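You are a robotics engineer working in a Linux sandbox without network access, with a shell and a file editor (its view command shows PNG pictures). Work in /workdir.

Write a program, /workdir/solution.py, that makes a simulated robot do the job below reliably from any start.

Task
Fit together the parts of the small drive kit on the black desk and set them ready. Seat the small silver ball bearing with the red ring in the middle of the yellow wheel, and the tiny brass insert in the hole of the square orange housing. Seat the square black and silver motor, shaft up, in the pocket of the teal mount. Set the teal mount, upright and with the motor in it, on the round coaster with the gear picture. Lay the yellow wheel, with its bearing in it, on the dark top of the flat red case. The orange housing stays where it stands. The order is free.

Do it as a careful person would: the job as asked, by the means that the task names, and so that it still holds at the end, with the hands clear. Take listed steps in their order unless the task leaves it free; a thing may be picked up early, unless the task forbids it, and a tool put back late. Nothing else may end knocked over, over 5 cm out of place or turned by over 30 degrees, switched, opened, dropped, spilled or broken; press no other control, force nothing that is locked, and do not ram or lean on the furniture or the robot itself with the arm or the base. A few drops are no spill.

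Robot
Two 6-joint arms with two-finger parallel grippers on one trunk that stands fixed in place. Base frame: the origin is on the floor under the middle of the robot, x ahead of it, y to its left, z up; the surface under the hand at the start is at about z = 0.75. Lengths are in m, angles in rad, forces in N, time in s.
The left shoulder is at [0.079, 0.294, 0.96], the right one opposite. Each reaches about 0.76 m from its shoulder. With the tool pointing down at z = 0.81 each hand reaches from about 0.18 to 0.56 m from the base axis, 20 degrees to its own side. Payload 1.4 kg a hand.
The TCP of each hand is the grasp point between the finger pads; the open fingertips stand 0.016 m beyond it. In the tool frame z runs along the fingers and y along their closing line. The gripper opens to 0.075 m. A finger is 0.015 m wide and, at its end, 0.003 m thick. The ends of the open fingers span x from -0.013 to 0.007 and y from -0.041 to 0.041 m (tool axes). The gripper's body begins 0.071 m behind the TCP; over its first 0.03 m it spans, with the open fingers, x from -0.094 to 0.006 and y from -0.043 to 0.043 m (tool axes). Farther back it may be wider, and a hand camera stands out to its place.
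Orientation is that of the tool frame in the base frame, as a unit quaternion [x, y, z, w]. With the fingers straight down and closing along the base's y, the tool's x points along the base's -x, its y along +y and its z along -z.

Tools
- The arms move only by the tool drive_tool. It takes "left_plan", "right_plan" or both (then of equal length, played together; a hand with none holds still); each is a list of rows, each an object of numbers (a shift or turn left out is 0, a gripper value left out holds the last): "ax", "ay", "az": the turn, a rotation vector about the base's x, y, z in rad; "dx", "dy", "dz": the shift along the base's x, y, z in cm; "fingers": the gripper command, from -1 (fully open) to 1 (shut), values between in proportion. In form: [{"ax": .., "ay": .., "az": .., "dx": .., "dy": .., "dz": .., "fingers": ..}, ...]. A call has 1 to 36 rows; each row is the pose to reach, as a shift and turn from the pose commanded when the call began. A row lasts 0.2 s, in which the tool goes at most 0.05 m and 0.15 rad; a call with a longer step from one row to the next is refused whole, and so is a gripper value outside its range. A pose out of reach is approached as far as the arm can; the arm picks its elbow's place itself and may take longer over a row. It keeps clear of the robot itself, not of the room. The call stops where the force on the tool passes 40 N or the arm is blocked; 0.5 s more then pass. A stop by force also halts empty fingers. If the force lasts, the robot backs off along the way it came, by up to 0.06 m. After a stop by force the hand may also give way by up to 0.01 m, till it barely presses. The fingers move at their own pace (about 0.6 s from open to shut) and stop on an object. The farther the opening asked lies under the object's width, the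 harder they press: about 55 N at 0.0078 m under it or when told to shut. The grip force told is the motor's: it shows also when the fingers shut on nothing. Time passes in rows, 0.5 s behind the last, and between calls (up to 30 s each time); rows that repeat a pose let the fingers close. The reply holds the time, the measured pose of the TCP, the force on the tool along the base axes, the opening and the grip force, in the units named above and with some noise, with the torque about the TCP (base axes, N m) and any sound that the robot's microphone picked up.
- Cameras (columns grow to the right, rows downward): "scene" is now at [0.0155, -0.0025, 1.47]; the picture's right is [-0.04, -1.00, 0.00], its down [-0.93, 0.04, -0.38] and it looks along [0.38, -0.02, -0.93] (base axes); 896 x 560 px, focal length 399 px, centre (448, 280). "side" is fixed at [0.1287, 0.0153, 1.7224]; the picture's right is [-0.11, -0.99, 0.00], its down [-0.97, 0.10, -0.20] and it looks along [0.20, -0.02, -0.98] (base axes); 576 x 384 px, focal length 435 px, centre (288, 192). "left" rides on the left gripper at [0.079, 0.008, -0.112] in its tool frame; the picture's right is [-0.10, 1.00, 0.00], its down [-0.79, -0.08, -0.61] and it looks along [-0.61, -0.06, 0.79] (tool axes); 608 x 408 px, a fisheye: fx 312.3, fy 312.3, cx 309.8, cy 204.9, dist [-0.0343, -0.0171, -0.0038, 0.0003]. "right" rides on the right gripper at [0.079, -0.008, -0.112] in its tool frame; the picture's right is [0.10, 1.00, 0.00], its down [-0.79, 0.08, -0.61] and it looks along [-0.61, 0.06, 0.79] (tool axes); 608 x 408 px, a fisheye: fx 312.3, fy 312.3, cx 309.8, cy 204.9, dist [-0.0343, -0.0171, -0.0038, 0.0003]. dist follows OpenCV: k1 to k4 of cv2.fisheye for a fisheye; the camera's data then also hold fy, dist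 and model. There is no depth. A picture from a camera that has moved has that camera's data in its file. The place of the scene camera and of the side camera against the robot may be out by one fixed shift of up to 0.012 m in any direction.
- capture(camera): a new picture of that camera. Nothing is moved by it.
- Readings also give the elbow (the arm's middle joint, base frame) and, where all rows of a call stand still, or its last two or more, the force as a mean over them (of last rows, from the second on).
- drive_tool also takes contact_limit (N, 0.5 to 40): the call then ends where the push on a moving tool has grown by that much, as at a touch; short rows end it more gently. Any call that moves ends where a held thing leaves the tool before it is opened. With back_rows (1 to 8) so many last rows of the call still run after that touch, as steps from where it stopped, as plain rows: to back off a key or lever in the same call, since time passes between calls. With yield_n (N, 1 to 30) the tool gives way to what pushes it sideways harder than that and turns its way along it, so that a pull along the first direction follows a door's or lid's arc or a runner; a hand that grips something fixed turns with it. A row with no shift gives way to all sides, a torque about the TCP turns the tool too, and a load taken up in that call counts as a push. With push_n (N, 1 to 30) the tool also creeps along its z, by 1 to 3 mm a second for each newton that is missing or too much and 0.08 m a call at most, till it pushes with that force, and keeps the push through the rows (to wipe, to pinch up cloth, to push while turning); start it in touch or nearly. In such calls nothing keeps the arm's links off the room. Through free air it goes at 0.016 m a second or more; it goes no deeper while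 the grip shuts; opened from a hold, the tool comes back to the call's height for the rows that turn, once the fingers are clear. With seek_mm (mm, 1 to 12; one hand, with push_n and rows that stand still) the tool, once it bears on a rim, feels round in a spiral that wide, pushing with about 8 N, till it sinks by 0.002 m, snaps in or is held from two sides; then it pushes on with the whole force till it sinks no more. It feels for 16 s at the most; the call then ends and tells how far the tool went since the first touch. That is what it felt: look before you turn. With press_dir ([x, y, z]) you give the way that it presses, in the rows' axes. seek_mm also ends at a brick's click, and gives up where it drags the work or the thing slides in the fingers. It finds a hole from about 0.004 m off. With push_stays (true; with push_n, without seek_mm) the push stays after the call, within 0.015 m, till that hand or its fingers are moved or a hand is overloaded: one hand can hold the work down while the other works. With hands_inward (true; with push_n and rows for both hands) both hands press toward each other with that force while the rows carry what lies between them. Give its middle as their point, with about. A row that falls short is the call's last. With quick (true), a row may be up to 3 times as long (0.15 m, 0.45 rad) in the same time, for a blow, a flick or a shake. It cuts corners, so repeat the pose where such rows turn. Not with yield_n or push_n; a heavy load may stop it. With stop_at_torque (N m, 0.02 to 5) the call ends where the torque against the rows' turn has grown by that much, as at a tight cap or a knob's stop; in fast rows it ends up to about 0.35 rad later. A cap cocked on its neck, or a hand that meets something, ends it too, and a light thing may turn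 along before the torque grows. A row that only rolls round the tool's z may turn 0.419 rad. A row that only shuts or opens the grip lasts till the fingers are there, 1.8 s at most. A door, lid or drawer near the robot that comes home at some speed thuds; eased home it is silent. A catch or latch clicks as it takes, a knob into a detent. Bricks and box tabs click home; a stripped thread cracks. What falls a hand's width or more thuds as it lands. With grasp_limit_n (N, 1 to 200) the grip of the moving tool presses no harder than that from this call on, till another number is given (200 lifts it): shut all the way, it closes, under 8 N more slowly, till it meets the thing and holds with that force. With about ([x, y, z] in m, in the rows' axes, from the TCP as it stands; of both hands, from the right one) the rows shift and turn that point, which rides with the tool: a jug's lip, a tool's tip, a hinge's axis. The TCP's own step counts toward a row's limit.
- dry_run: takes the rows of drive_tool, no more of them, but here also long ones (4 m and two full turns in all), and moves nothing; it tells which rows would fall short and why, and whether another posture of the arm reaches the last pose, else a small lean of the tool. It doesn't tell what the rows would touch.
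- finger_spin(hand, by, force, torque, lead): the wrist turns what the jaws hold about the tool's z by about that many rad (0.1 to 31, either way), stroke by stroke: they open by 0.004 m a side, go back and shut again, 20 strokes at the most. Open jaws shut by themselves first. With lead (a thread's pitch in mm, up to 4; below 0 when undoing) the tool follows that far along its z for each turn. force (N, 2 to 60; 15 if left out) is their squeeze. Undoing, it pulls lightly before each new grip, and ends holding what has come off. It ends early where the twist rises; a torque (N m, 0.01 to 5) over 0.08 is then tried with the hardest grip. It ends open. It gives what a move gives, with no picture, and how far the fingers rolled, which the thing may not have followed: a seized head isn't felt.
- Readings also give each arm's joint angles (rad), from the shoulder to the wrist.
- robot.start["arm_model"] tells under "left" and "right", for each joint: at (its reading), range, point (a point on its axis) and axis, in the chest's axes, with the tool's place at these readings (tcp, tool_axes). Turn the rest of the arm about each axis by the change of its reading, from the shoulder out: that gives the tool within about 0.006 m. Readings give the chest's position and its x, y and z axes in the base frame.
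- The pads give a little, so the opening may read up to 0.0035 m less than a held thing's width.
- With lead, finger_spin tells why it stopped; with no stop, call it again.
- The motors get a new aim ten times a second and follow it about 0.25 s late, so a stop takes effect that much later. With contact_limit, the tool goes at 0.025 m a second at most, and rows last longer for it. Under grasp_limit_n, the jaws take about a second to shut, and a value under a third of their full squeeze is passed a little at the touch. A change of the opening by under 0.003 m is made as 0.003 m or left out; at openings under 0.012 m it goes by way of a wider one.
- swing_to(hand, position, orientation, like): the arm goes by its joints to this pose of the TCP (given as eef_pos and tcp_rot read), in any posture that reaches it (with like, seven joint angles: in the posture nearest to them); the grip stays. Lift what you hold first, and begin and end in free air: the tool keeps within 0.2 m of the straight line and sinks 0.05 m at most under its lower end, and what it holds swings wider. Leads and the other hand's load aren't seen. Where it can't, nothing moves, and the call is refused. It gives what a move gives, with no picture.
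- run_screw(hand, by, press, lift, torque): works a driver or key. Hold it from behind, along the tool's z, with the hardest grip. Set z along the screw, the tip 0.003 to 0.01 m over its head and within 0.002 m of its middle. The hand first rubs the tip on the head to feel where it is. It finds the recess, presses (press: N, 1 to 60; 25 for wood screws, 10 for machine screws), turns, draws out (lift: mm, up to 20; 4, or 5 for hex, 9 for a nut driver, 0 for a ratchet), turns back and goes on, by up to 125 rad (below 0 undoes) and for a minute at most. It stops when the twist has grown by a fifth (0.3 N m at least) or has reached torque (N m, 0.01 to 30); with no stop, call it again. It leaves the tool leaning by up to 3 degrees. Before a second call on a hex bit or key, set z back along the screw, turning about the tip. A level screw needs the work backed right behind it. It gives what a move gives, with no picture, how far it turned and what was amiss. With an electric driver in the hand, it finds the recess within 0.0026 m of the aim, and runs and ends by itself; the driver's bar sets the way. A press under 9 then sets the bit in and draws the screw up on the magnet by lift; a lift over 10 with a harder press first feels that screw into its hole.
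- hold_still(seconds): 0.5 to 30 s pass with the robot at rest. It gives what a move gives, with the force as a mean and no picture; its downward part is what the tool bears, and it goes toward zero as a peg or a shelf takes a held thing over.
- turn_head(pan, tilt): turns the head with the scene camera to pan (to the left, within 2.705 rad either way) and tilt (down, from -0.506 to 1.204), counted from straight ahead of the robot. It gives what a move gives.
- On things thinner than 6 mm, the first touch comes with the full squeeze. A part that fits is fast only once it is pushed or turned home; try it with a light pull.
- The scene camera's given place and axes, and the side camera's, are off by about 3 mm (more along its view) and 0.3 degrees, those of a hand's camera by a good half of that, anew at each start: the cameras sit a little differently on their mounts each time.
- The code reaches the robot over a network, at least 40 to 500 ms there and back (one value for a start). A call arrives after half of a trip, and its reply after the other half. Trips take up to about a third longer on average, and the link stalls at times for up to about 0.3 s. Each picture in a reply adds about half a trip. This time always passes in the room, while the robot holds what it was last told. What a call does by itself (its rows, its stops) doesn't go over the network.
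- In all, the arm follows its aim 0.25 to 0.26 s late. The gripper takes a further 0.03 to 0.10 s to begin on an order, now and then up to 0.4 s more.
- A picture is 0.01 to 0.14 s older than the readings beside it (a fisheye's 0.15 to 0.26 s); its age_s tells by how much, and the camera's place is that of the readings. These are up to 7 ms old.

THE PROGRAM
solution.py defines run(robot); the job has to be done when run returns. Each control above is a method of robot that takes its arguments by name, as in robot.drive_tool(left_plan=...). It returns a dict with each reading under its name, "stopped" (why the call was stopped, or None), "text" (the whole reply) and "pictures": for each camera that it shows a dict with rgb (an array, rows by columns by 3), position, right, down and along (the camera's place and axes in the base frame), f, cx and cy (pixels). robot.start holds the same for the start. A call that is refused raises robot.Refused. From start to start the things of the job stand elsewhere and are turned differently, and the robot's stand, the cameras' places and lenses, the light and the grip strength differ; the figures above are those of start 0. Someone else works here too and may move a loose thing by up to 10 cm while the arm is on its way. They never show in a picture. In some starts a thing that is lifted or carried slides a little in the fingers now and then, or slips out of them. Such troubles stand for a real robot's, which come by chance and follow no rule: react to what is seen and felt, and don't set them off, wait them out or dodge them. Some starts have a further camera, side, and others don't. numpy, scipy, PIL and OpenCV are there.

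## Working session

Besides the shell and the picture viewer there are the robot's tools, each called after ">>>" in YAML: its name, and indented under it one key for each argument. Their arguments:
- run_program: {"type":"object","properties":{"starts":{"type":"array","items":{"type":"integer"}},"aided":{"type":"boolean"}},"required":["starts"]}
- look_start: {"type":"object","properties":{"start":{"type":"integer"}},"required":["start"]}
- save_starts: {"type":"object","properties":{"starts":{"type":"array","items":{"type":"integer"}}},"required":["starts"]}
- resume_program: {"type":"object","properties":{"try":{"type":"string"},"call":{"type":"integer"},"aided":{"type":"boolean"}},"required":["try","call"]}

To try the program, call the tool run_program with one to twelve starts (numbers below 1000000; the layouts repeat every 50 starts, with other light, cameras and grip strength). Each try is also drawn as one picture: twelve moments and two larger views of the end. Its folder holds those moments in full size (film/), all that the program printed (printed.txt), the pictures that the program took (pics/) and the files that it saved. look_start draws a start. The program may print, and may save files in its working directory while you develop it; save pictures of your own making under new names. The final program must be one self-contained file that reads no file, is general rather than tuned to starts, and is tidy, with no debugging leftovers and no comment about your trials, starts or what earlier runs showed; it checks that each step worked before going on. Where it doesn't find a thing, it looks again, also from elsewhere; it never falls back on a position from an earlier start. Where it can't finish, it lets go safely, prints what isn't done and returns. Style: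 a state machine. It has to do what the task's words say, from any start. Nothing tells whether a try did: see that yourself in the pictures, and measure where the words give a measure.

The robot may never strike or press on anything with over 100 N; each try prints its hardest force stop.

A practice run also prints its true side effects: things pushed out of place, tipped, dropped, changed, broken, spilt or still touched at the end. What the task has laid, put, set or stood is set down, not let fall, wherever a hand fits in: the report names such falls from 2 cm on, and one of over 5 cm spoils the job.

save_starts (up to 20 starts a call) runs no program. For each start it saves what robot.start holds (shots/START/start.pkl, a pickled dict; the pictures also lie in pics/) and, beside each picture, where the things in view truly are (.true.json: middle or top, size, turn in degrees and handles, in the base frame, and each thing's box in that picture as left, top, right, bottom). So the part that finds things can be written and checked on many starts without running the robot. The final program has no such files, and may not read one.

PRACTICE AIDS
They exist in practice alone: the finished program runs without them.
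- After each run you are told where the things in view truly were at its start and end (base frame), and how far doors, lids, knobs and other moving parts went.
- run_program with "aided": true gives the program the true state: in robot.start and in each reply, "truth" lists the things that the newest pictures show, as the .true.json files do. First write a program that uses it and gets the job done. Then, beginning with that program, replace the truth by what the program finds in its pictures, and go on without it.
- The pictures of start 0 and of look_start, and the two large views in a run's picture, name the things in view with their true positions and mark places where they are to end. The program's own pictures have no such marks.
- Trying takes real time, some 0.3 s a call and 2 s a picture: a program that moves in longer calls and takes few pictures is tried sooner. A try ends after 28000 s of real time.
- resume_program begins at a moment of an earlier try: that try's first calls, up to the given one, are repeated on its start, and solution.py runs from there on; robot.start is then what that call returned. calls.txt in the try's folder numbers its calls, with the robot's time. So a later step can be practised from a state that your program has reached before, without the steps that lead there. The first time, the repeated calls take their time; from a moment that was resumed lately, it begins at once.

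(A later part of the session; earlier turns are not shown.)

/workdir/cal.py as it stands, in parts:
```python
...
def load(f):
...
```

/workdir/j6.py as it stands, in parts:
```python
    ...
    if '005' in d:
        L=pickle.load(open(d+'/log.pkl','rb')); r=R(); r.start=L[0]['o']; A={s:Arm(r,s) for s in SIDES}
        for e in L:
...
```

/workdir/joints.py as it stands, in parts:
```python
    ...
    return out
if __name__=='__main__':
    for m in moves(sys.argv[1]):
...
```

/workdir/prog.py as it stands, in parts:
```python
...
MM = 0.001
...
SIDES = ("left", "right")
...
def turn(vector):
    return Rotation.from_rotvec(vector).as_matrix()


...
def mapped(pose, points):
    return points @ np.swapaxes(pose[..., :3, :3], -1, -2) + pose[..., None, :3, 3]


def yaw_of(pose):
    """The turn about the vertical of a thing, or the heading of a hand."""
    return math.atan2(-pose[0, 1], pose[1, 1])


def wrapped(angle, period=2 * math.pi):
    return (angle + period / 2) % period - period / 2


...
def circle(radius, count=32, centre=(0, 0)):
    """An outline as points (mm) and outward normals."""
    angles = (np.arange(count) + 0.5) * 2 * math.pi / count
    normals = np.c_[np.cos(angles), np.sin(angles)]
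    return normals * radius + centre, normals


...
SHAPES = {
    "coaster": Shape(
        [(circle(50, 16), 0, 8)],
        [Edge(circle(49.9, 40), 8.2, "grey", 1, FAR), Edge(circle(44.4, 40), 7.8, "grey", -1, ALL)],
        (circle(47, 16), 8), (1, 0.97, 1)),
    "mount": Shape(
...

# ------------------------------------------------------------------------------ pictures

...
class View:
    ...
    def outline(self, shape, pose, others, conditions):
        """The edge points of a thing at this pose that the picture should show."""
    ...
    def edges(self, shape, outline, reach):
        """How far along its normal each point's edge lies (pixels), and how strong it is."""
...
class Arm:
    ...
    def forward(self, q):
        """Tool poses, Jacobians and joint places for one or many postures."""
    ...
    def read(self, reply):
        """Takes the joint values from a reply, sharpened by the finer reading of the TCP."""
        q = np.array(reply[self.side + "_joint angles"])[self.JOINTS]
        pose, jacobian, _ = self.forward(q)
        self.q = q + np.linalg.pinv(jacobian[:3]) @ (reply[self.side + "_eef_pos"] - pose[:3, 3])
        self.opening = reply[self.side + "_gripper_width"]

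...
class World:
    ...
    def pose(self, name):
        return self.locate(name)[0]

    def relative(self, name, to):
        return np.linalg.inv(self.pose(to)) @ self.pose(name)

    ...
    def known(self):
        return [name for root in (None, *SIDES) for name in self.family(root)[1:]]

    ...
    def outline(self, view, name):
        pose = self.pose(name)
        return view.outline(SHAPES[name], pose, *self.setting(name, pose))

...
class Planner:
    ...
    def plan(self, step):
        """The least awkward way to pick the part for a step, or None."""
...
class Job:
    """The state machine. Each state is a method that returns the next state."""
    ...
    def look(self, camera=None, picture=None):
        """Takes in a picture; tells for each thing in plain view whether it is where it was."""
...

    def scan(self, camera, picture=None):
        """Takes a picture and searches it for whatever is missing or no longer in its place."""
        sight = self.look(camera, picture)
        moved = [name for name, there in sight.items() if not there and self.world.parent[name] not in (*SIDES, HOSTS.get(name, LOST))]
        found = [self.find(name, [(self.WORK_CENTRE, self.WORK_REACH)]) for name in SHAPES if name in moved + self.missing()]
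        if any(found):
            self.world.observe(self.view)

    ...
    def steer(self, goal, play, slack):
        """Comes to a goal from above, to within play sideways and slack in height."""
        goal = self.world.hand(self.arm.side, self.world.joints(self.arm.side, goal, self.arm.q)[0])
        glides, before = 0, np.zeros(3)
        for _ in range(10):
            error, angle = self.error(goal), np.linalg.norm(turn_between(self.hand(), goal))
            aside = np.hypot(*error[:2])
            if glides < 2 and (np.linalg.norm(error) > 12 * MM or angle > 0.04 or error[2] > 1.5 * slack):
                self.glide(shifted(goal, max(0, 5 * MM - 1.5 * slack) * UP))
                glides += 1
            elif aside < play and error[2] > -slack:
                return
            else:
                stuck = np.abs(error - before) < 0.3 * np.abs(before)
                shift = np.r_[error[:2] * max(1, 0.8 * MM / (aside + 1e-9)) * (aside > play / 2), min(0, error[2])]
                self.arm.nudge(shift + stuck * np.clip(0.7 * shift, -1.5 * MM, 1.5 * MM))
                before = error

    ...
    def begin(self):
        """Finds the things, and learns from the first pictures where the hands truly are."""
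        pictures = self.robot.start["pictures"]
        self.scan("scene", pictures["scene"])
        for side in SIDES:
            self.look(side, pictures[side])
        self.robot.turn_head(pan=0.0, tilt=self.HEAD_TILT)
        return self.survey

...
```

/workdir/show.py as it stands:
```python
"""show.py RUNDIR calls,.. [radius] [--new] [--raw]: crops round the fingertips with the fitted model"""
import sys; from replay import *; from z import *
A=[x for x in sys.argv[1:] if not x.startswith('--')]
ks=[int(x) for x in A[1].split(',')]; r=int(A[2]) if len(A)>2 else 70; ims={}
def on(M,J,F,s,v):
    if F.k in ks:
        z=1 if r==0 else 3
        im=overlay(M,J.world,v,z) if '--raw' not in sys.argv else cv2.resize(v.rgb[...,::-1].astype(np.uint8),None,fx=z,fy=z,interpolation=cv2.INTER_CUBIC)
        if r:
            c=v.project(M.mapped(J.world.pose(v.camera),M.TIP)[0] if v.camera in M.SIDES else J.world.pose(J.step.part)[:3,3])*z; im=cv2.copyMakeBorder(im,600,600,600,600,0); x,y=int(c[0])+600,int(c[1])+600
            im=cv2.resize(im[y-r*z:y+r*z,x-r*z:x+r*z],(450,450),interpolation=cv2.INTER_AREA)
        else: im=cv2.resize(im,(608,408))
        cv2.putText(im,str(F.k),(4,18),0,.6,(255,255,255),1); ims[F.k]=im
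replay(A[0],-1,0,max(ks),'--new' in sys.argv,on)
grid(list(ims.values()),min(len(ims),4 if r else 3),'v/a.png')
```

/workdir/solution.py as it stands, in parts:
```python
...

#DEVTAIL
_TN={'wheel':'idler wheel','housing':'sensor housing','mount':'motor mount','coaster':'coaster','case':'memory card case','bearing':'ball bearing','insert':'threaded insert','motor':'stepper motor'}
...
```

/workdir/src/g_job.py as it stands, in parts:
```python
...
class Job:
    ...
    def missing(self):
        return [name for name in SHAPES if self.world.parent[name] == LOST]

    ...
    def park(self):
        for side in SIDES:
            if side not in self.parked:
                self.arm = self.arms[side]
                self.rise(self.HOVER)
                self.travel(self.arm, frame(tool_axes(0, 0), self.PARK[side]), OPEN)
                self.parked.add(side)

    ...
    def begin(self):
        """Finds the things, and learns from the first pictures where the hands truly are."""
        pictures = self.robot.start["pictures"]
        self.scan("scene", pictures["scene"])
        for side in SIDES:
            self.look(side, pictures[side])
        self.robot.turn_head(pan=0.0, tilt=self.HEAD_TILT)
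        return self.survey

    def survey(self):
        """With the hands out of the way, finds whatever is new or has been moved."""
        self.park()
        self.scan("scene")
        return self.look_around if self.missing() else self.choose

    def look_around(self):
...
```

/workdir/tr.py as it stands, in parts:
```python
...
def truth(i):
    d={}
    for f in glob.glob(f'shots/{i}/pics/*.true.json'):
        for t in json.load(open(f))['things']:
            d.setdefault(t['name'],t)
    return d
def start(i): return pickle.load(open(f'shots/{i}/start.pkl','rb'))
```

```bash
cd /workdir && cat > instr.py <<'EOF'
_TN={'wheel':'idler wheel','housing':'sensor housing','mount':'motor mount','coaster':'coaster','case':'memory card case','bearing':'ball bearing','insert':'threaded insert','motor':'stepper motor'}
def _instrument(G,J,F,say,onlook=None):
    """G: module globals; F has k, last, truth"""
    import numpy as np, types, time
    M=types.SimpleNamespace(**G); W=J.world
    fm=lambda v:'['+' '.join(f'{x:.1f}' for x in np.ravel(v))+']'
    names=list(M.Job.__dict__); states=names[names.index('begin'):names.index('report')+1]
    for n in states:
        def wrap(n,f):
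            def g():
                x=f' {J.plan.side} tilt {np.degrees(J.plan.tilt):.0f} head {np.degrees(J.plan.heading):.0f} cost {J.plan.cost:.2f} -> {J.step.host}' if n=='approach' else ''
                say(0,f'[{F.k} t={F.last["clock"]:.0f} cpu={time.process_time():.0f}] {n} {J.step.part if J.step else ""}{x}')
                return f()
            g.__name__=n
            return g
        setattr(J,n,wrap(n,getattr(J,n)))
    observe=W.observe
    def ob(view,*x,**k):
        s=observe(view,*x,**k); t=f'   {F.k} {view.camera[:5]} '+' '.join((n[:3] if ok else '!'+n[:3].upper()) for n,ok in s.items())
        kn=W.known()
        if J.step and view.camera in M.SIDES and J.step.part in kn and J.step.host in kn:
            p,h=J.step.part,J.step.host; sd=view.camera; H=W.pose(sd); tip=M.mapped(H,M.TIP+J.arms[sd].finger_shift)[0]
            Rh=M.turn(M.yaw_of(H)*M.UP)
            if W.parent[p]==sd or W.parent[p]==h:
                L=W.relative(p,sd); P=W.pose(p); t+=f' | p-h {fm((P[:3,3]-W.pose(h)[:3,3])@Rh*1000)} lean {fm(np.degrees(P[:3,2]@Rh)[:2])}'
                if M.SHAPES[p].period: t+=f' yaw {np.degrees(M.wrapped(M.yaw_of(P)-M.yaw_of(W.pose(h)),np.pi/2)):.1f}'
                if W.parent[p]==sd: t+=f' in {fm((L[:3,3]-J.arms[sd].finger_shift)*1000)} w {J.arms[sd].opening*1000:.1f}'
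                else: t+=f' tip-p {fm((tip-P[:3,3])@Rh*1000)}'
                if _TN[p] in F.truth and _TN[h] in F.truth:
                    T=F.truth[_TN[p]]; t+=f' TRUE {fm((np.array(T["centre"])-[*F.truth[_TN[h]]["centre"][:2],.75+T["size"][2]/2])@Rh*1000)}'
            else: t+=f' | tip-p {fm((tip-W.pose(p)[:3,3])@Rh*1000)} fs {fm(J.arms[sd].finger_shift*1000)}'
        say(1,t)
        if onlook: onlook(M,J,F,s,view)
        return s
    W.observe=ob
    search=W.search
    def se(view,name,*x,**k):
        r=search(view,name,*x,**k)
        if r[1] is not None:
            T=F.truth.get(_TN[name]); say(1,f'     search {name} {r[0]:.2f} {fm(r[1][:3,3]*1000)}'+(f' true {fm(np.array(T["centre"])*1000)}' if T else ''))
        return r
    W.search=se
    for arm in J.arms.values():
        def wrap(arm,name,f):
            def g(*x,**k):
                tip=lambda q:M.mapped(arm.forward(np.array(q))[0],M.TIP)[0]*1000
                p0=tip(arm.q)
                try: f(*x,**k)
                except M.Stopped as e: say(0,f'      {F.k} {name} STOPPED {e}'); raise
                t=f'n{len(x[0])} err {fm(tip(arm.q)-tip(x[0][-1]))}' if name=='follow' else fm(np.array(x[0])*(1 if name=='press' else 1000))
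                say(2,f'      {F.k} {name} {t} went {fm(tip(arm.q)-p0)} F{fm(F.last.get(arm.side+"_mean force",F.last[arm.side+"_wrist_force"]))} w {arm.opening*1000:.1f}')
            return g
        for name in ('follow','nudge','wiggle','press','grip'):
            setattr(arm,name,wrap(arm,name,getattr(arm,name)))
EOF
cat > devtail.py <<'EOF'
import pickle as _pk, traceback as _tb
class _Rec:
    def __init__(s, robot):
        s._r = robot; s.start = s.last = robot.start; s.Refused = robot.Refused; s.truth = {}; s.k = 0; s._log = [('start', {}, s._strip(robot.start))]
    def _strip(s, o):
        o = dict(o)
        for t in o.get('truth', []): s.truth[t['name']] = t
        if o.get('pictures'): o['pictures'] = {c: dict(p, rgb=cv2.imencode('.png', p['rgb'])[1]) for c, p in o['pictures'].items()}
        return o
    def __getattr__(s, n):
        def f(**kw):
            s.k += 1
            try: o = getattr(s._r, n)(**kw)
            except s._r.Refused as e:
                s._log.append((n, kw, {'refused': str(e)})); raise
            if n != 'capture': s.last = o
            s._log.append((n, kw, s._strip(o))); return o
        return f
def run(robot):
    r = _Rec(robot); out = open('trace.txt', 'w')
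    try:
        J = Job(r); _instrument(globals(), J, r, lambda l, t: print(t, file=out, flush=True)); J.run()
    except Exception: _tb.print_exc()
    finally: _pk.dump(r._log, open('log.pkl', 'wb'))
EOF
cat > build.py <<'EOF'
import glob,sys
s='\n\n\n'.join(open(f).read().strip() for f in sorted(glob.glob('src/[a-z]_*.py')))+'\n'
open('prog.py','w').write(s)
if 'final' not in sys.argv: s+='\n\n#DEVTAIL\n'+open('instr.py').read()+open('devtail.py').read()
open('solution.py' if len(sys.argv)>1 else '/dev/null','w').write(s)
EOF
cat > replay.py <<'EOF'
"""replay.py RUNDIR [verbosity] [from call] [to call]: replays a logged run through the run's own solution.py (or --new: prog.py)"""
import sys,pickle,cv2,numpy as np,types,time
from instr import _instrument,_TN as TN
np.set_printoptions(precision=1,suppress=True,linewidth=220)
class End(BaseException): pass
class Fake:
    class Refused(Exception): pass
    def __init__(s,d):
        s.log=pickle.load(open(d+'/log.pkl','rb')); s.k=0; s.truth={}; s.start=s.un(s.log[0][2]); s.last=s.start; s.stop=10**9; s.hook=None
    def un(s,o):
        o=dict(o)
        if o.get('pictures'): o['pictures']={c:dict(p,rgb=cv2.imdecode(p['rgb'],1)) for c,p in o['pictures'].items()}
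        for t in o.get('truth',[]): s.truth[t['name']]=t
        return o
    def __getattr__(s,n):
        def f(**kw):
            s.k+=1
            if s.k>=len(s.log) or s.k>s.stop: raise End()
            m,_,o=s.log[s.k]
            if m!=n: print('DIVERGED',s.k,m,n); raise End()
            if 'refused' in o: print('REFUSED',o['refused']); raise s.Refused(o['refused'])
            if n!='capture': s.last=o
            return s.un(o)
        return f
def module(d,new=False):
    src=open('prog.py' if new else d+'/solution.py').read().split('#DEVTAIL')[0]
    M=types.ModuleType('M'); sys.modules['M']=M; exec(compile(src,'prog.py' if new else d+'/solution.py','exec'),M.__dict__); return M
def overlay(M,W,v,z=2):
    im=cv2.resize(v.rgb[...,::-1].astype(np.uint8),None,fx=z,fy=z,interpolation=cv2.INTER_CUBIC)
    for n in W.known():
        o=W.outline(v,n)
        if len(o.index)<2: continue
        off,st=v.edges(M.SHAPES[n],o,2)
        for u,a,b in zip(o.pixels,off,st): cv2.circle(im,tuple(np.rint(((u+.5)*z-.5)*8).astype(int)),9,(0,255,0) if b>0 and abs(a)<.8 else (255,0,255),-1,cv2.LINE_AA,3)
    return im
def replay(d,verb=1,a=0,b=10**9,new=False,onlook=None):
    M=module(d,new); F=Fake(d); F.stop=b; J=M.Job(F)
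    def say(l,*x):
        if verb>=l and F.k>=a: print(*x)
    _instrument(M.__dict__,J,F,say,onlook)
    try: J.run()
    except End: pass
    return M,J,F
if __name__=='__main__':
    A=[x for x in sys.argv[1:] if x!='--new']
    replay(A[0],*map(int,A[1:]),new='--new' in sys.argv)
EOF
sed -i 's/def on(M,J,F,s):/def on(M,J,F,s,v):/; s/v=J.view; z=1/z=1/; s/c=v.project(M.mapped(J.world.pose(v.camera),M.TIP)\[0\])\*z/c=v.project(M.mapped(J.world.pose(v.camera),M.TIP)[0] if v.camera in M.SIDES else J.world.pose(J.step.part)[:3,3])*z/' show.py
python - <<'EOF'
import re
p='/workdir/src/g_job.py'; s=open(p).read()
s=s.replace('''        """Finds the things, and learns from the first pictures where the hands truly are."""
        for side in SIDES:
            self.look(side, self.robot.start["pictures"][side])
''','''        """Finds the things, and learns from the first pictures where the hands truly are."""
        pictures = self.robot.start["pictures"]
        self.scan("scene", pictures["scene"])
        for side in SIDES:
            self.look(side, pictures[side])
''')
s=s.replace('''    def scan(self, camera):''','''    def scan(self, camera, picture=None):''').replace("sight = self.look(camera)\n        moved","sight = self.look(camera, picture)\n        moved")
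s=s.replace("max(1, 0.8 * MM / aside)","max(1, 0.8 * MM / (aside + 1e-9))")
open(p,'w').write(s)
EOF
python build.py dev; python -c "import solution"; grep -n "truth" -A12 shots/0/pics/*scene*.true.json | head -30; head -c 600 shots/0/pics/*scene*.true.json
```

```text
{"time_s": 0.0, "things": [{"name": "ball bearing", "centre": [0.307, 0.181, 0.753], "size": [0.022, 0.022, 0.007], "yaw": -134.0, "tilt": 0, "foot_top_z": [0.75, 0.757], "box": [337, 277, 350, 289]}, {"name": "idler wheel", "centre": [0.394, 0.058, 0.758], "size": [0.044, 0.044, 0.016], "yaw": -68.0, "tilt": 0, "foot_top_z": [0.75, 0.766], "box": [396, 228, 419, 251]}, {"name": "threaded insert", "centre": [0.384, -0.027, 0.754], "size": [0.009, 0.009, 0.009], "yaw": 162.0, "tilt": 0, "foot_top_z": [0.75, 0.759]}, {"name": "sensor housing", "centre": [0.429, 0.165, 0.762], "size": [0.05, 0.05
```

```bash
cd /workdir && python - <<'EOF'
p='/workdir/src/g_job.py'; s=open(p).read()
s=s.replace('''        pictures = self.robot.start["pictures"]
        self.scan("scene", pictures["scene"])
        for side in SIDES:
            self.look(side, pictures[side])
        self.robot.turn_head(pan=0.0, tilt=self.HEAD_TILT)
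        return self.survey
''','''        self.robot.turn_head(pan=0.0, tilt=self.HEAD_TILT)
        self.park()
        self.scan("scene")
        for side, arm in self.arms.items():
            posture = arm.q
            self.look(side, self.robot.start["pictures"][side])
            arm.q = posture
        return self.look_around if self.missing() else self.choose
''')
s=s.replace('''    def scan(self, camera, picture=None):''','''    def scan(self, camera):''').replace("sight = self.look(camera, picture)\n        moved","sight = self.look(camera)\n        moved")
open(p,'w').write(s)
EOF
python build.py dev; python -c "import solution"
```

```text
(no output)
```

>>> run_program:
  starts: [0]
  aided: true

```text
start 0: the program ran to its end; ended at 708 s after 481 calls; force stops 0; side effects: none; picture: runs/011_start0/film.png
truly, at the start (base frame, m): ball bearing middle [0.307, 0.181, 0.753], turned -134.0 degrees; idler wheel middle [0.394, 0.058, 0.758], turned -68.0 degrees; threaded insert middle [0.384, -0.027, 0.754], turned 162.0 degrees; sensor housing middle [0.429, 0.165, 0.762], turned -29.0 degrees; stepper motor middle [0.264, -0.134, 0.78], turned -129.0 degrees; motor mount middle [0.402, -0.131, 0.762], turned -97.0 degrees; coaster middle [0.5, -0.02, 0.754], turned 0.0 degrees; memory card case middle [0.54, 0.12, 0.76], turned 102.0 degrees; mouse mat middle [0.432, 0.42, 0.751], turned -48.0 degrees; computer mouse middle [0.47, 0.46, 0.771], turned -40.0 degrees; moon lamp middle [0.685, -0.135, 0.893], turned -60.0 degrees; marker pen middle [0.678, 0.077, 0.845], turned 0.0 degrees; marker pen middle [0.678, 0.043, 0.835], turned 0.0 degrees; marker pen middle [0.712, 0.077, 0.85], turned 0.0 degrees; upright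 monitor power button middle [0.72, 0.208, 0.809], slid to -0.0 (shut 0.0, open 0.002); pen cup middle [0.695, 0.06, 0.802], turned 0.0 degrees
truly, at the end (base frame, m): ball bearing middle [0.413, 0.053, 0.766], turned -118.0 degrees; idler wheel middle [0.414, 0.053, 0.758], turned -52.0 degrees; threaded insert middle [0.43, 0.164, 0.774], turned -154.0 degrees; sensor housing middle [0.429, 0.165, 0.762], turned -29.0 degrees; stepper motor middle [0.361, -0.044, 0.785], turned 133.0 degrees; motor mount middle [0.358, -0.045, 0.762], turned -137.0 degrees; coaster middle [0.5, -0.02, 0.754], turned 0.0 degrees; memory card case middle [0.54, 0.12, 0.76], turned 102.0 degrees; mouse mat middle [0.432, 0.42, 0.751], turned -48.0 degrees; computer mouse middle [0.47, 0.46, 0.771], turned -40.0 degrees; small printer print head middle [0.51, -0.505, 0.778], slid to 0.0 (shut -0.135, open 0.005); keyboard enter key middle [0.242, 0.708, 0.772], slid to -0.0 (shut 0.0, open 0.002); small printer arm middle [0.531, -0.51, 0.777], slid to -0.0003 (shut -0.112, open 0.08); wide monitor power button middle [0.597, 0.571, 0.924], slid to -0.0 (shut 0.0, open 0.002); keyboard escape key middle [0.268, 0.738, 0.772], slid to -0.0 (shut 0.0, open 0.002); round sign middle [0.45, -0.435, 0.626], turned -90.0 degrees
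truly, parts that move: upright monitor power button slides from 0 (shut) to 2 (open) mm: -0 at the start, -0 to -0 on the way, -0 at the end; wide monitor power button slides from 0 (shut) to 2 (open) mm: -0 at the start, -0 to -0 on the way, -0 at the end; keyboard space key slides from 0 (shut) to 2 (open) mm: -0 at the start, -0 to -0 on the way, -0 at the end; small printer print head slides from -135 (shut) to 5 (open) mm: 0 at the start, 0 to 0 on the way, 0 at the end; small printer arm slides from -112 (shut) to 80 (open) mm: -0.3 at the start, -0.3 to -0.3 on the way, -0.3 at the end; small printer bed slides from -10 (shut) to 120 (open) mm: -0 at the start, -0 to -0 on the way, -0 at the end; keyboard enter key slides from 0 (shut) to 2 (open) mm: -0 at the start, -0 to -0 on the way, -0 at the end; keyboard escape key slides from 0 (shut) to 2 (open) mm: -0 at the start, -0 to -0 on the way, -0 at the end
Not done: the insert is not in the housing.
Not done: the bearing is not in the wheel.
Not done: the motor is not in the mount.
Not done: the wheel is not on the case.
Not done: the mount is not on the coaster.
```

```bash
cd /workdir && wc -l runs/011_start0/trace.txt && head -150 runs/011_start0/trace.txt | cut -c1-230
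```

```text
698 runs/011_start0/trace.txt
[0 t=0 cpu=0] begin 
      2 follow n12 err [-0.4 1.2 0.5] went [-91.1 221.1 14.1] F[3.2 0.2 0.9] w 75.0
      3 follow n15 err [-1.4 -1.1 2.0] went [-68.1 -318.0 15.1] F[2.7 -1.4 1.7] w 75.0
   4 scene 
     search coaster 0.94 [502.6 -16.0 750.0] true [500.0 -20.0 754.0]
     search mount 0.82 [402.7 -128.5 750.0] true [402.0 -131.0 762.0]
     search wheel 0.82 [394.0 64.0 750.0] true [394.0 58.0 758.0]
     search housing 0.84 [430.3 170.2 750.0] true [429.0 165.0 762.0]
     search case 0.87 [541.8 125.3 750.0] true [540.0 120.0 760.0]
     search motor 0.86 [264.1 -130.0 750.0] true [264.0 -134.0 780.0]
     search bearing 0.87 [308.0 188.0 750.0] true [307.0 181.0 753.0]
     search insert 0.82 [384.8 -22.3 750.0] true [384.0 -27.0 754.0]
   4 scene coa mou whe hou cas mot bea ins
   4 left coa mou whe hou cas mot bea ins
   4 right coa mou whe hou mot bea ins
[4 t=8 cpu=2] choose 
[4 t=8 cpu=2] approach insert left tilt 0 head -60 cost 0.16 -> housing
      5 follow n18 err [-0.8 0.8 -0.4] went [130.2 -445.1 -130.8] F[-8.0 8.9 -0.8] w 75.0
   6 left coa mou whe cas !MOT ins | tip-p [-1.5 -1.8 79.7] fs [2.1 -2.4 0.2]
      7 grip [29.0] went [-1.3 -0.4 0.6] F[-3.9 4.4 -0.5] w 29.3
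      8 follow n5 err [0.6 -0.2 1.5] went [4.2 -0.1 -39.2] F[-0.1 -0.4 1.1] w 29.3
   9 left coa mou whe cas !MOT ins | tip-p [1.8 -0.4 40.9] fs [2.1 -2.4 0.2]
      10 follow n4 err [0.5 -1.8 1.5] went [-0.1 -0.1 -22.9] F[0.0 0.0 1.9] w 29.3
   11 left coa whe cas !MOT ins | tip-p [2.5 0.8 18.0] fs [2.1 -2.4 0.2]
      12 follow n3 err [-0.8 0.0 -0.9] went [-2.8 1.7 -11.0] F[-0.2 -1.1 1.4] w 29.3
      13 nudge [0.8 -0.0 -3.0] went [0.2 -0.4 -2.5] F[-1.8 1.3 1.1] w 29.3
   14 left coa whe !MOT ins | tip-p [1.1 0.8 4.4] fs [2.1 -2.4 0.2]
[14 t=24 cpu=3] grasp insert
      15 grip [0.0] went [-1.7 1.5 -1.2] F[-3.9 3.3 1.1] w 7.7
   16 left coa whe !MOT | p-h [144.3 -134.7 -0.1] lean [-0.1 -0.1] in [0.4 -0.0 19.1] w 7.7 TRUE [142.9 -134.1 0.5]
      17 follow n5 err [-0.6 0.0 -1.7] went [-0.7 0.1 12.3] F[0.1 -0.9 -1.2] w 7.7
[17 t=28 cpu=3] carry insert
   18 left coa whe cas !MOT | p-h [144.0 -134.8 11.4] lean [0.3 0.1] in [0.4 -0.0 19.1] w 7.7 TRUE [143.6 -134.5 11.5]
   19 scene mou mot
      20 follow n4 err [-1.1 0.9 -2.6] went [-1.1 0.9 25.5] F[0.1 0.3 -1.5] w 7.7
      21 follow n24 err [0.3 0.1 -1.7] went [45.0 189.1 -0.9] F[3.6 -1.1 -1.8] w 7.7
[21 t=36 cpu=4] align insert
   22 left coa mou whe hou ins | p-h [1.1 1.3 38.8] lean [-0.2 -0.1] in [1.6 -0.1 19.3] w 7.7 TRUE [1.7 1.5 38.5]
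      23 nudge [-1.4 -1.0 -7.3] went [-0.6 -0.8 -3.6] F[3.0 -0.7 -0.1] w 7.7
      24 nudge [-0.9 -0.2 -3.7] went [0.3 -0.6 -2.3] F[3.0 -0.6 0.7] w 7.7
   25 left coa mou whe hou ins | p-h [1.6 1.1 33.1] lean [-0.8 0.0] in [1.6 -0.1 19.3] w 7.7 TRUE [1.7 1.5 32.5]
      26 nudge [-1.8 -0.7 -5.6] went [-1.1 -0.9 -3.7] F[3.8 -1.1 -0.3] w 7.7
      27 nudge [-0.7 0.3 -1.9] went [-0.6 0.4 -1.4] F[1.2 -0.1 0.8] w 7.7
   28 left coa mou whe hou ins | p-h [0.5 1.1 27.8] lean [-1.0 0.1] in [1.6 -0.1 19.4] w 7.7 TRUE [0.7 1.2 27.5]
      29 nudge [-0.7 -0.9 -2.3] went [-0.7 -0.5 -1.1] F[2.2 0.0 0.1] w 7.7
      30 nudge [-0.0 -0.8 -1.2] went [-0.1 -1.1 -0.6] F[1.0 0.1 1.6] w 7.7
      31 nudge [0.1 0.8 -0.6] went [0.2 0.3 -0.5] F[0.6 -1.0 0.8] w 7.7
   32 left coa mou whe hou ins | p-h [0.4 0.9 25.7] lean [-1.2 -0.0] in [1.5 -0.1 19.4] w 7.7 TRUE [0.7 1.2 25.5]
      33 nudge [-0.6 -0.7 -0.2] went [-0.4 -0.3 -0.3] F[0.9 -0.3 1.7] w 7.7
   34 left coa mou whe hou ins | p-h [0.3 0.9 25.6] lean [-1.2 -0.2] in [1.5 -0.0 19.4] w 7.7 TRUE [0.7 1.2 25.5]
      35 nudge [-0.6 -0.8 -0.1] went [-1.1 -0.5 -1.4] F[1.2 0.4 1.7] w 7.7
      36 nudge [0.7 -0.4 0.0] went [-0.1 -0.1 0.0] F[1.1 -0.4 -0.3] w 7.7
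      37 nudge [1.3 -0.2 0.0] went [-0.1 0.2 0.0] F[-3.4 1.2 0.7] w 7.7
      38 nudge [1.3 -0.4 0.0] went [1.7 -0.5 -0.1] F[-4.8 1.9 0.9] w 7.7
      39 nudge [-0.9 0.1 0.0] went [-0.2 -0.5 -0.0] F[-2.0 1.2 0.1] w 7.7
      40 nudge [-1.2 0.6 0.0] went [0.1 0.3 -0.1] F[0.7 0.3 1.0] w 7.7
      41 follow n3 err [-1.0 -0.6 1.2] went [-1.8 -0.4 6.3] F[-4.9 1.3 0.0] w 7.7
      42 nudge [1.0 1.0 -4.7] went [1.2 0.3 -3.5] F[-4.8 1.7 0.5] w 7.7
      43 nudge [-0.3 0.7 -1.2] went [2.0 -0.5 -0.6] F[0.3 -0.6 0.7] w 7.7
      44 nudge [-2.2 0.9 -0.6] went [-2.7 0.9 -2.5] F[2.2 0.1 0.5] w 7.7
   45 left coa mou whe hou ins | p-h [-0.4 -0.3 23.5] lean [0.1 0.1] in [1.5 0.0 19.4] w 7.7 TRUE [0.0 0.0 22.5]
[45 t=61 cpu=5] lower insert
      46 nudge [-0.0 -0.0 -9.3] went [1.2 -0.5 -3.3] F[-0.6 0.4 3.4] w 7.7
   47 left coa mou whe hou ins | p-h [1.2 -0.4 20.5] lean [-0.4 0.1] in [1.5 -0.0 19.4] w 7.7 TRUE [1.2 -0.7 20.5]
[47 t=63 cpu=5] release insert
      48 grip [21.0] went [-1.0 -0.1 -0.7] F[-2.6 0.5 2.6] w 20.7
      49 follow n5 err [1.9 -0.9 0.5] went [1.8 -0.9 20.4] F[2.1 -0.8 -1.4] w 20.7
[49 t=66 cpu=5] check insert
   50 left coa mou whe hou ins | p-h [0.1 -0.2 21.9] lean [1.3 -1.6] tip-p [2.3 -0.4 21.1] TRUE [1.2 -0.7 19.5]
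[50 t=66 cpu=5] press insert
      51 grip [0.0] went [-0.5 -0.2 -0.0] F[0.1 -0.2 -1.3] w 0.0
      52 nudge [-1.5 1.1 -9.0] went [0.9 0.1 -3.4] F[3.1 -1.3 1.0] w 0.0
      53 nudge [-2.5 1.9 -5.6] went [-2.6 1.1 -6.0] F[3.3 -1.2 -0.2] w 0.0
   54 left coa mou whe hou | p-h [0.1 -0.2 21.9] lean [1.3 -1.6] tip-p [0.0 -0.1 11.9] TRUE [1.2 -0.7 19.5]
      55 nudge [-0.0 -0.0 -6.9] went [1.6 -0.4 -2.8] F[1.2 -1.0 0.2] w 0.0
      56 press [28.0] went [-2.5 1.2 -2.3] F[-0.9 0.4 -0.2] w 0.0
      57 follow n5 err [-1.7 0.3 -1.1] went [-1.7 0.3 14.9] F[0.5 0.4 -1.5] w 0.0
      58 grip [31.0] went [0.9 -0.4 1.3] F[0.7 -0.3 -1.5] w 30.9
[58 t=80 cpu=5] check insert
   59 left coa mou whe hou ins | p-h [0.1 -0.2 21.2] lean [1.9 -1.0] tip-p [-1.5 0.8 23.7] TRUE [1.2 -0.7 19.5]
[59 t=80 cpu=6] press insert
      60 grip [0.0] went [0.1 -0.1 0.0] F[0.3 -0.3 -1.7] w 0.0
      61 nudge [1.1 -1.1 -11.8] went [5.8 -1.8 -2.3] F[1.3 0.5 1.8] w 0.0
      62 follow n3 err [0.0 0.1 1.9] went [-4.6 1.0 -4.9] F[-4.6 1.0 0.3] w 0.0
      63 nudge [0.0 -0.0 -4.6] went [0.1 -0.5 -3.2] F[-2.4 1.7 1.3] w 0.0
   64 left coa mou whe hou | p-h [0.1 -0.1 21.1] lean [1.8 -0.9] tip-p [0.6 1.0 13.9] TRUE [1.2 -0.7 19.5]
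      65 nudge [-0.8 -0.8 -3.4] went [1.8 -1.9 -2.0] F[-0.4 0.7 1.1] w 0.0
      66 nudge [-2.6 1.1 -1.4] went [-3.0 1.3 -4.0] F[0.3 0.5 1.1] w 0.0
      67 follow n3 err [-0.4 0.1 -1.0] went [-0.1 -0.1 4.3] F[-0.9 0.2 -2.0] w 0.0
      68 nudge [0.0 -0.0 -2.8] went [0.4 -0.0 -0.1] F[-1.2 1.6 -0.3] w 0.0
      69 nudge [0.0 -0.0 -2.7] went [1.4 -0.5 -0.2] F[1.1 0.4 0.3] w 0.0
      70 nudge [-1.3 0.5 -2.3] went [1.0 -0.6 -1.4] F[3.4 -0.2 0.1] w 0.0
      71 nudge [-2.4 1.1 0.0] went [-3.5 1.2 -2.7] F[4.7 -1.5 -0.8] w 0.0
      72 follow n3 err [0.2 0.1 0.4] went [1.3 -0.1 5.8] F[1.2 -0.5 -2.0] w 0.0
      73 nudge [-0.0 -0.0 -3.1] went [0.3 -0.3 -0.0] F[-1.9 0.0 -1.9] w 0.0
      74 nudge [-0.7 0.3 -4.6] went [3.3 -0.7 -1.1] F[3.3 -0.9 -0.2] w 0.0
      75 nudge [-0.0 -0.0 -7.5] went [2.0 -1.2 -3.5] F[-1.3 0.8 1.0] w 0.0
      76 press [32.0] went [-0.9 1.5 -1.7] F[2.8 -1.9 0.9] w 0.0
      77 follow n5 err [0.3 0.1 -1.0] went [0.2 0.1 15.0] F[0.6 -1.0 -0.8] w 0.0
      78 grip [31.0] went [0.5 -0.0 0.7] F[1.1 -0.5 -1.6] w 30.9
[78 t=109 cpu=6] check insert
   79 left coa mou whe hou ins | p-h [0.1 -0.2 21.2] lean [0.8 -1.3] tip-p [5.8 0.2 22.9] TRUE [1.2 -0.7 19.5]
[79 t=109 cpu=6] press insert
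      80 grip [0.0] went [0.1 -0.8 1.0] F[1.3 -0.8 -1.6] w 0.0
      81 follow n4 err [1.5 0.2 1.0] went [-4.2 2.2 -7.9] F[0.3 -0.7 2.0] w 0.0
      82 nudge [-1.5 -0.1 -3.9] went [-1.8 0.8 -4.3] F[1.2 -0.1 1.4] w 0.0
      83 nudge [0.3 -1.0 0.0] went [-0.4 0.0 -0.5] F[-1.7 0.1 0.7] w 0.0
      84 nudge [0.8 -1.7 0.0] went [-0.5 -1.7 -0.3] F[-2.9 1.2 1.7] w 0.0
      85 nudge [1.3 0.7 0.0] went [0.1 0.5 -1.2] F[-4.9 1.8 0.4] w 0.0
      86 follow n3 err [-0.3 -0.2 -0.1] went [0.9 -0.1 5.2] F[5.6 -2.1 -2.0] w 0.0
      87 nudge [0.0 0.0 -2.7] went [1.2 0.4 -0.3] F[0.1 -1.0 -1.1] w 0.0
      88 nudge [-0.8 -0.2 -3.9] went [2.2 -0.8 -1.5] F[3.2 -2.2 -0.7] w 0.0
      89 nudge [-3.0 0.6 -0.9] went [-4.1 1.2 -3.4] F[5.1 -1.7 -0.3] w 0.0
      90 nudge [1.1 -0.7 0.0] went [-0.1 -0.2 0.0] F[4.5 -1.1 -0.5] w 0.0
   91 left coa mou whe hou | p-h [0.1 -0.2 21.3] lean [0.8 -1.4] tip-p [-0.8 0.6 9.3] TRUE [1.2 -0.7 19.5]
      92 nudge [-0.0 -0.0 -4.3] went [1.4 -0.8 -1.5] F[3.3 -1.0 -0.2] w 0.0
      93 press [32.0] went [-0.4 -0.4 -0.7] F[-0.4 1.1 -1.3] w 0.0
      94 follow n5 err [-0.8 0.0 -1.0] went [-0.9 0.0 14.9] F[-0.4 0.7 -2.4] w 0.0
      95 grip [31.0] went [0.1 -0.1 -0.0] F[-0.5 0.0 -1.8] w 30.9
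[95 t=133 cpu=6] check insert
   96 left coa mou whe hou ins | p-h [0.1 -0.1 21.4] lean [1.2 -1.8] tip-p [0.2 0.3 22.2] TRUE [1.2 -0.7 19.5]
[96 t=133 cpu=6] stray insert
      97 follow n4 err [-0.5 0.3 -0.9] went [-0.6 0.3 20.2] F[-0.9 0.1 -1.8] w 30.9
      98 grip [75.0] went [0.6 -0.0 1.2] F[1.5 -0.5 -1.3] w 74.6
   99 left coa mou whe hou cas
     search insert 0.06 [415.3 88.4 750.0] true [430.0 164.0 774.0]
     search insert 0.38 [409.6 60.0 766.0] true [430.0 164.0 774.0]
     search insert 0.04 [464.7 172.6 770.0] true [430.0 164.0 774.0]
[99 t=137 cpu=7] survey insert
      100 follow n4 err [-1.1 -0.4 -1.2] went [-1.1 -0.4 18.9] F[0.0 0.4 -2.3] w 74.6
      101 follow n12 err [0.9 0.9 3.2] went [-180.2 241.4 130.5] F[3.1 1.3 1.0] w 74.6
   102 scene coa mou whe hou cas mot bea
     search insert 0.33 [230.8 -222.5 750.0] true [430.0 164.0 774.0]
[102 t=142 cpu=7] look_around insert
   103 side coa mou whe hou cas mot bea
     search insert 0.25 [686.2 85.5 750.0] true [430.0 164.0 774.0]
   105 scene coa mou whe hou cas mot bea
     search insert 0.41 [710.4 -76.2 750.0] true [430.0 164.0 774.0]
   107 scene coa mou whe hou cas mot bea
     search insert 0.26 [239.2 -237.7 750.0] true [430.0 164.0 774.0]
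   109 scene coa mou whe hou cas mot bea
     search insert 0.33 [238.5 -225.8 750.0] true [430.0 164.0 774.0]
      110 follow n12 err [0.7 -2.1 0.5] went [52.5 -217.8 -99.0] F[0.4 0.4 1.1] w 74.6
   111 left mou whe hou cas mot bea
     search insert 0.14 [228.5 150.7 750.0] true [430.0 164.0 774.0]
      112 follow n7 err [-1.3 -0.6 -1.9] went [132.6 3.9 -3.9] F[-4.4 0.9 0.2] w 74.6
   113 left coa whe hou cas
     search insert 0.18 [661.1 -193.4 750.0] true [430.0 164.0 774.0]
      114 follow n8 err [-0.3 0.5 -0.2] went [1.1 -158.0 -0.9] F[-4.0 4.2 -0.7] w 74.6
   115 left coa mou whe hou cas
```

```bash
cd /workdir && export OMP_NUM_THREADS=1 OPENBLAS_NUM_THREADS=1 && timeout 200 python show.py runs/011_start0 45,47,50,54,59,64,91,96 60 && python - <<'EOF'
import pickle,numpy as np
L=pickle.load(open('runs/011_start0/log.pkl','rb'))
for k in (55,56,76,93):
    n,kw,o=L[k]; print(k,n); 
    for r in kw['left_plan']: print('   ',{a:round(b,3) for a,b in r.items()})
    print(o['text'][:900])
    if k==56: break
EOF
```

```text
55 drive_tool
    {'dx': 0.0, 'dy': 0.0, 'dz': -0.229, 'ax': 0.0, 'ay': 0.0, 'az': 0.0}
    {'dx': 0.0, 'dy': 0.0, 'dz': -0.458, 'ax': 0.0, 'ay': 0.0, 'az': 0.0}
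    {'dx': 0.0, 'dy': 0.0, 'dz': -0.686, 'ax': 0.0, 'ay': 0.0, 'az': 0.0}
    {'dx': 0.0, 'dy': 0.0, 'dz': -0.686, 'ax': 0.0, 'ay': 0.0, 'az': 0.0}
clock: 72.7
left_eef_pos: [0.4318, 0.1657, 0.7985]
left_tcp_rot: [0.106, 0.994, -0.032, -0.009]
left_wrist_force: [1.2, -1.0, 0.2]
left_moment: [0.05, 0.02, 0.02]
left_gripper_width: 0.0
left_grasp_force: 42.7
left_joint angles: [0.309, 0.808, 0.0, 1.431, 0.909, 1.504, 0.096]
left_elbow: [0.2611, 0.236, 1.1418]
right_eef_pos: [0.2473, -0.4206, 0.9818]
right_tcp_rot: [0.001, 1.0, -0.004, -0.002]
right_wrist_force: [1.2, -0.1, 0.7]
right_moment: [-0.03, 0.0, -0.02]
right_gripper_width: 0.075
right_grasp_force: 0.0
right_joint angles: [-0.475, -0.044, 0.0, 1.862, 1.323, 1.58, -0.473]
right_elbow: [0.0681, -0.304, 1.2241]
left joints allow a turn about the tool's z of: [2.094, -1.92]
chest position: [0.0001, 0.0002, 0.96]
chest axes: [[1.0, 0.0, 0.0], [0.0, 1.0, 0.0], [0.0, 0.0, 1.0]]
head pan, tilt: [-0.002, 1.049]
56 drive_tool
    {'dx': -0.2, 'dy': 0.148, 'dz': -0.648, 'ax': 0.008, 'ay': 0.009, 'az': -0.001}
    {'dx': -0.411, 'dy': 0.299, 'dz': -1.291, 'ax': 0.015, 'ay': 0.018, 'az': -0.002}
    {'dx': -0.633, 'dy': 0.453, 'dz': -1.93, 'ax': 0.023, 'ay': 0.026, 'az': -0.003}
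    {'dx': -0.866, 'dy': 0.611, 'dz': -2.565, 'ax': 0.03, 'ay': 0.035, 'az': -0.004}
    {'dx': -1.109, 'dy': 0.773, 'dz': -3.194, 'ax': 0.038, 'ay': 0.044, 'az': -0.005}
    {'dx': -1.363, 'dy': 0.937, 'dz': -3.818, 'ax': 0.045, 'ay': 0.053, 'az': -0.006}
    {'dx': -1.627, 'dy': 1.105, 'dz': -4.437, 'ax': 0.053, 'ay': 0.061, 'az': -0.007}
    {'dx': -1.901, 'dy': 1.277, 'dz': -5.05, 'ax': 0.061, 'ay': 0.07, 'az': -0.009}
    {'dx': -2.186, 'dy': 1.452, 'dz': -5.657, 'ax': 0.068, 'ay': 0.079, 'az': -0.01}
    {'dx': -2.481, 'dy': 1.63, 'dz': -6.259, 'ax': 0.076, 'ay': 0.088, 'az': -0.011}
    {'dx': -2.481, 'dy': 1.63, 'dz': -6.259, 'ax': 0.076, 'ay': 0.088, 'az': -0.011}
    {'dx': -2.481, 'dy': 1.63, 'dz': -6.259, 'ax': 0.076, 'ay': 0.088, 'az': -0.011}
    {'dx': -2.481, 'dy': 1.63, 'dz': -6.259, 'ax': 0.076, 'ay': 0.088, 'az': -0.011}
    {'dx': -2.481, 'dy': 1.63, 'dz': -6.259, 'ax': 0.076, 'ay': 0.088, 'az': -0.011}
    {'dx': -2.481, 'dy': 1.63, 'dz': -6.259, 'ax': 0.076, 'ay': 0.088, 'az': -0.011}
    {'dx': -2.481, 'dy': 1.63, 'dz': -6.259, 'ax': 0.076, 'ay': 0.088, 'az': -0.011}
    {'dx': -1.627, 'dy': 1.105, 'dz': -4.437, 'ax': 0.053, 'ay': 0.061, 'az': -0.007}
    {'dx': -0.866, 'dy': 0.611, 'dz': -2.565, 'ax': 0.03, 'ay': 0.035, 'az': -0.004}
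    {'dx': -0.411, 'dy': 0.299, 'dz': -1.291, 'ax': 0.015, 'ay': 0.018, 'az': -0.002}
    {'dx': 0.0, 'dy': 0.0, 'dz': 0.0, 'ax': -0.0, 'ay': -0.0, 'az': -0.0}
clock: 77.3
left_eef_pos: [0.4294, 0.1669, 0.7962]
left_tcp_rot: [0.109, 0.993, -0.032, -0.012]
left_wrist_force: [-0.9, 0.4, -0.2]
left_moment: [0.01, 0.03, -0.01]
left_gripper_width: 0.0
left_grasp_force: 42.5
left_joint angles: [0.307, 0.808, 0.0, 1.443, 0.902, 1.503, 0.089]
left_elbow: [0.261, 0.236, 1.1431]
right_eef_pos: [0.2473, -0.4205, 0.9818]
right_tcp_rot: [0.001, 1.0, -0.004, -0.002]
right_wrist_force: [1.4, 0.3, -0.2]
right_moment: [0.0, -0.02, -0.03]
right_gripper_width: 0.075
right_grasp_force: 0.0
right_joint angles: [-0.475, -0.044, 0.0, 1.862, 1.323, 1.58, -0.473]
right_elbow: [0.0681, -0.304, 1.2241]
left joints allow a turn about the tool's z of: [2.094, -1.92]
chest position: [0.0001, 0.0002, 0.96]
chest axes: [[1.0, 0.0, 0.0], [0.0, 1.0, 0.0], [0.0, 0.0, 1.0]]
head pan, tilt: [-0.002, 1.049]
```

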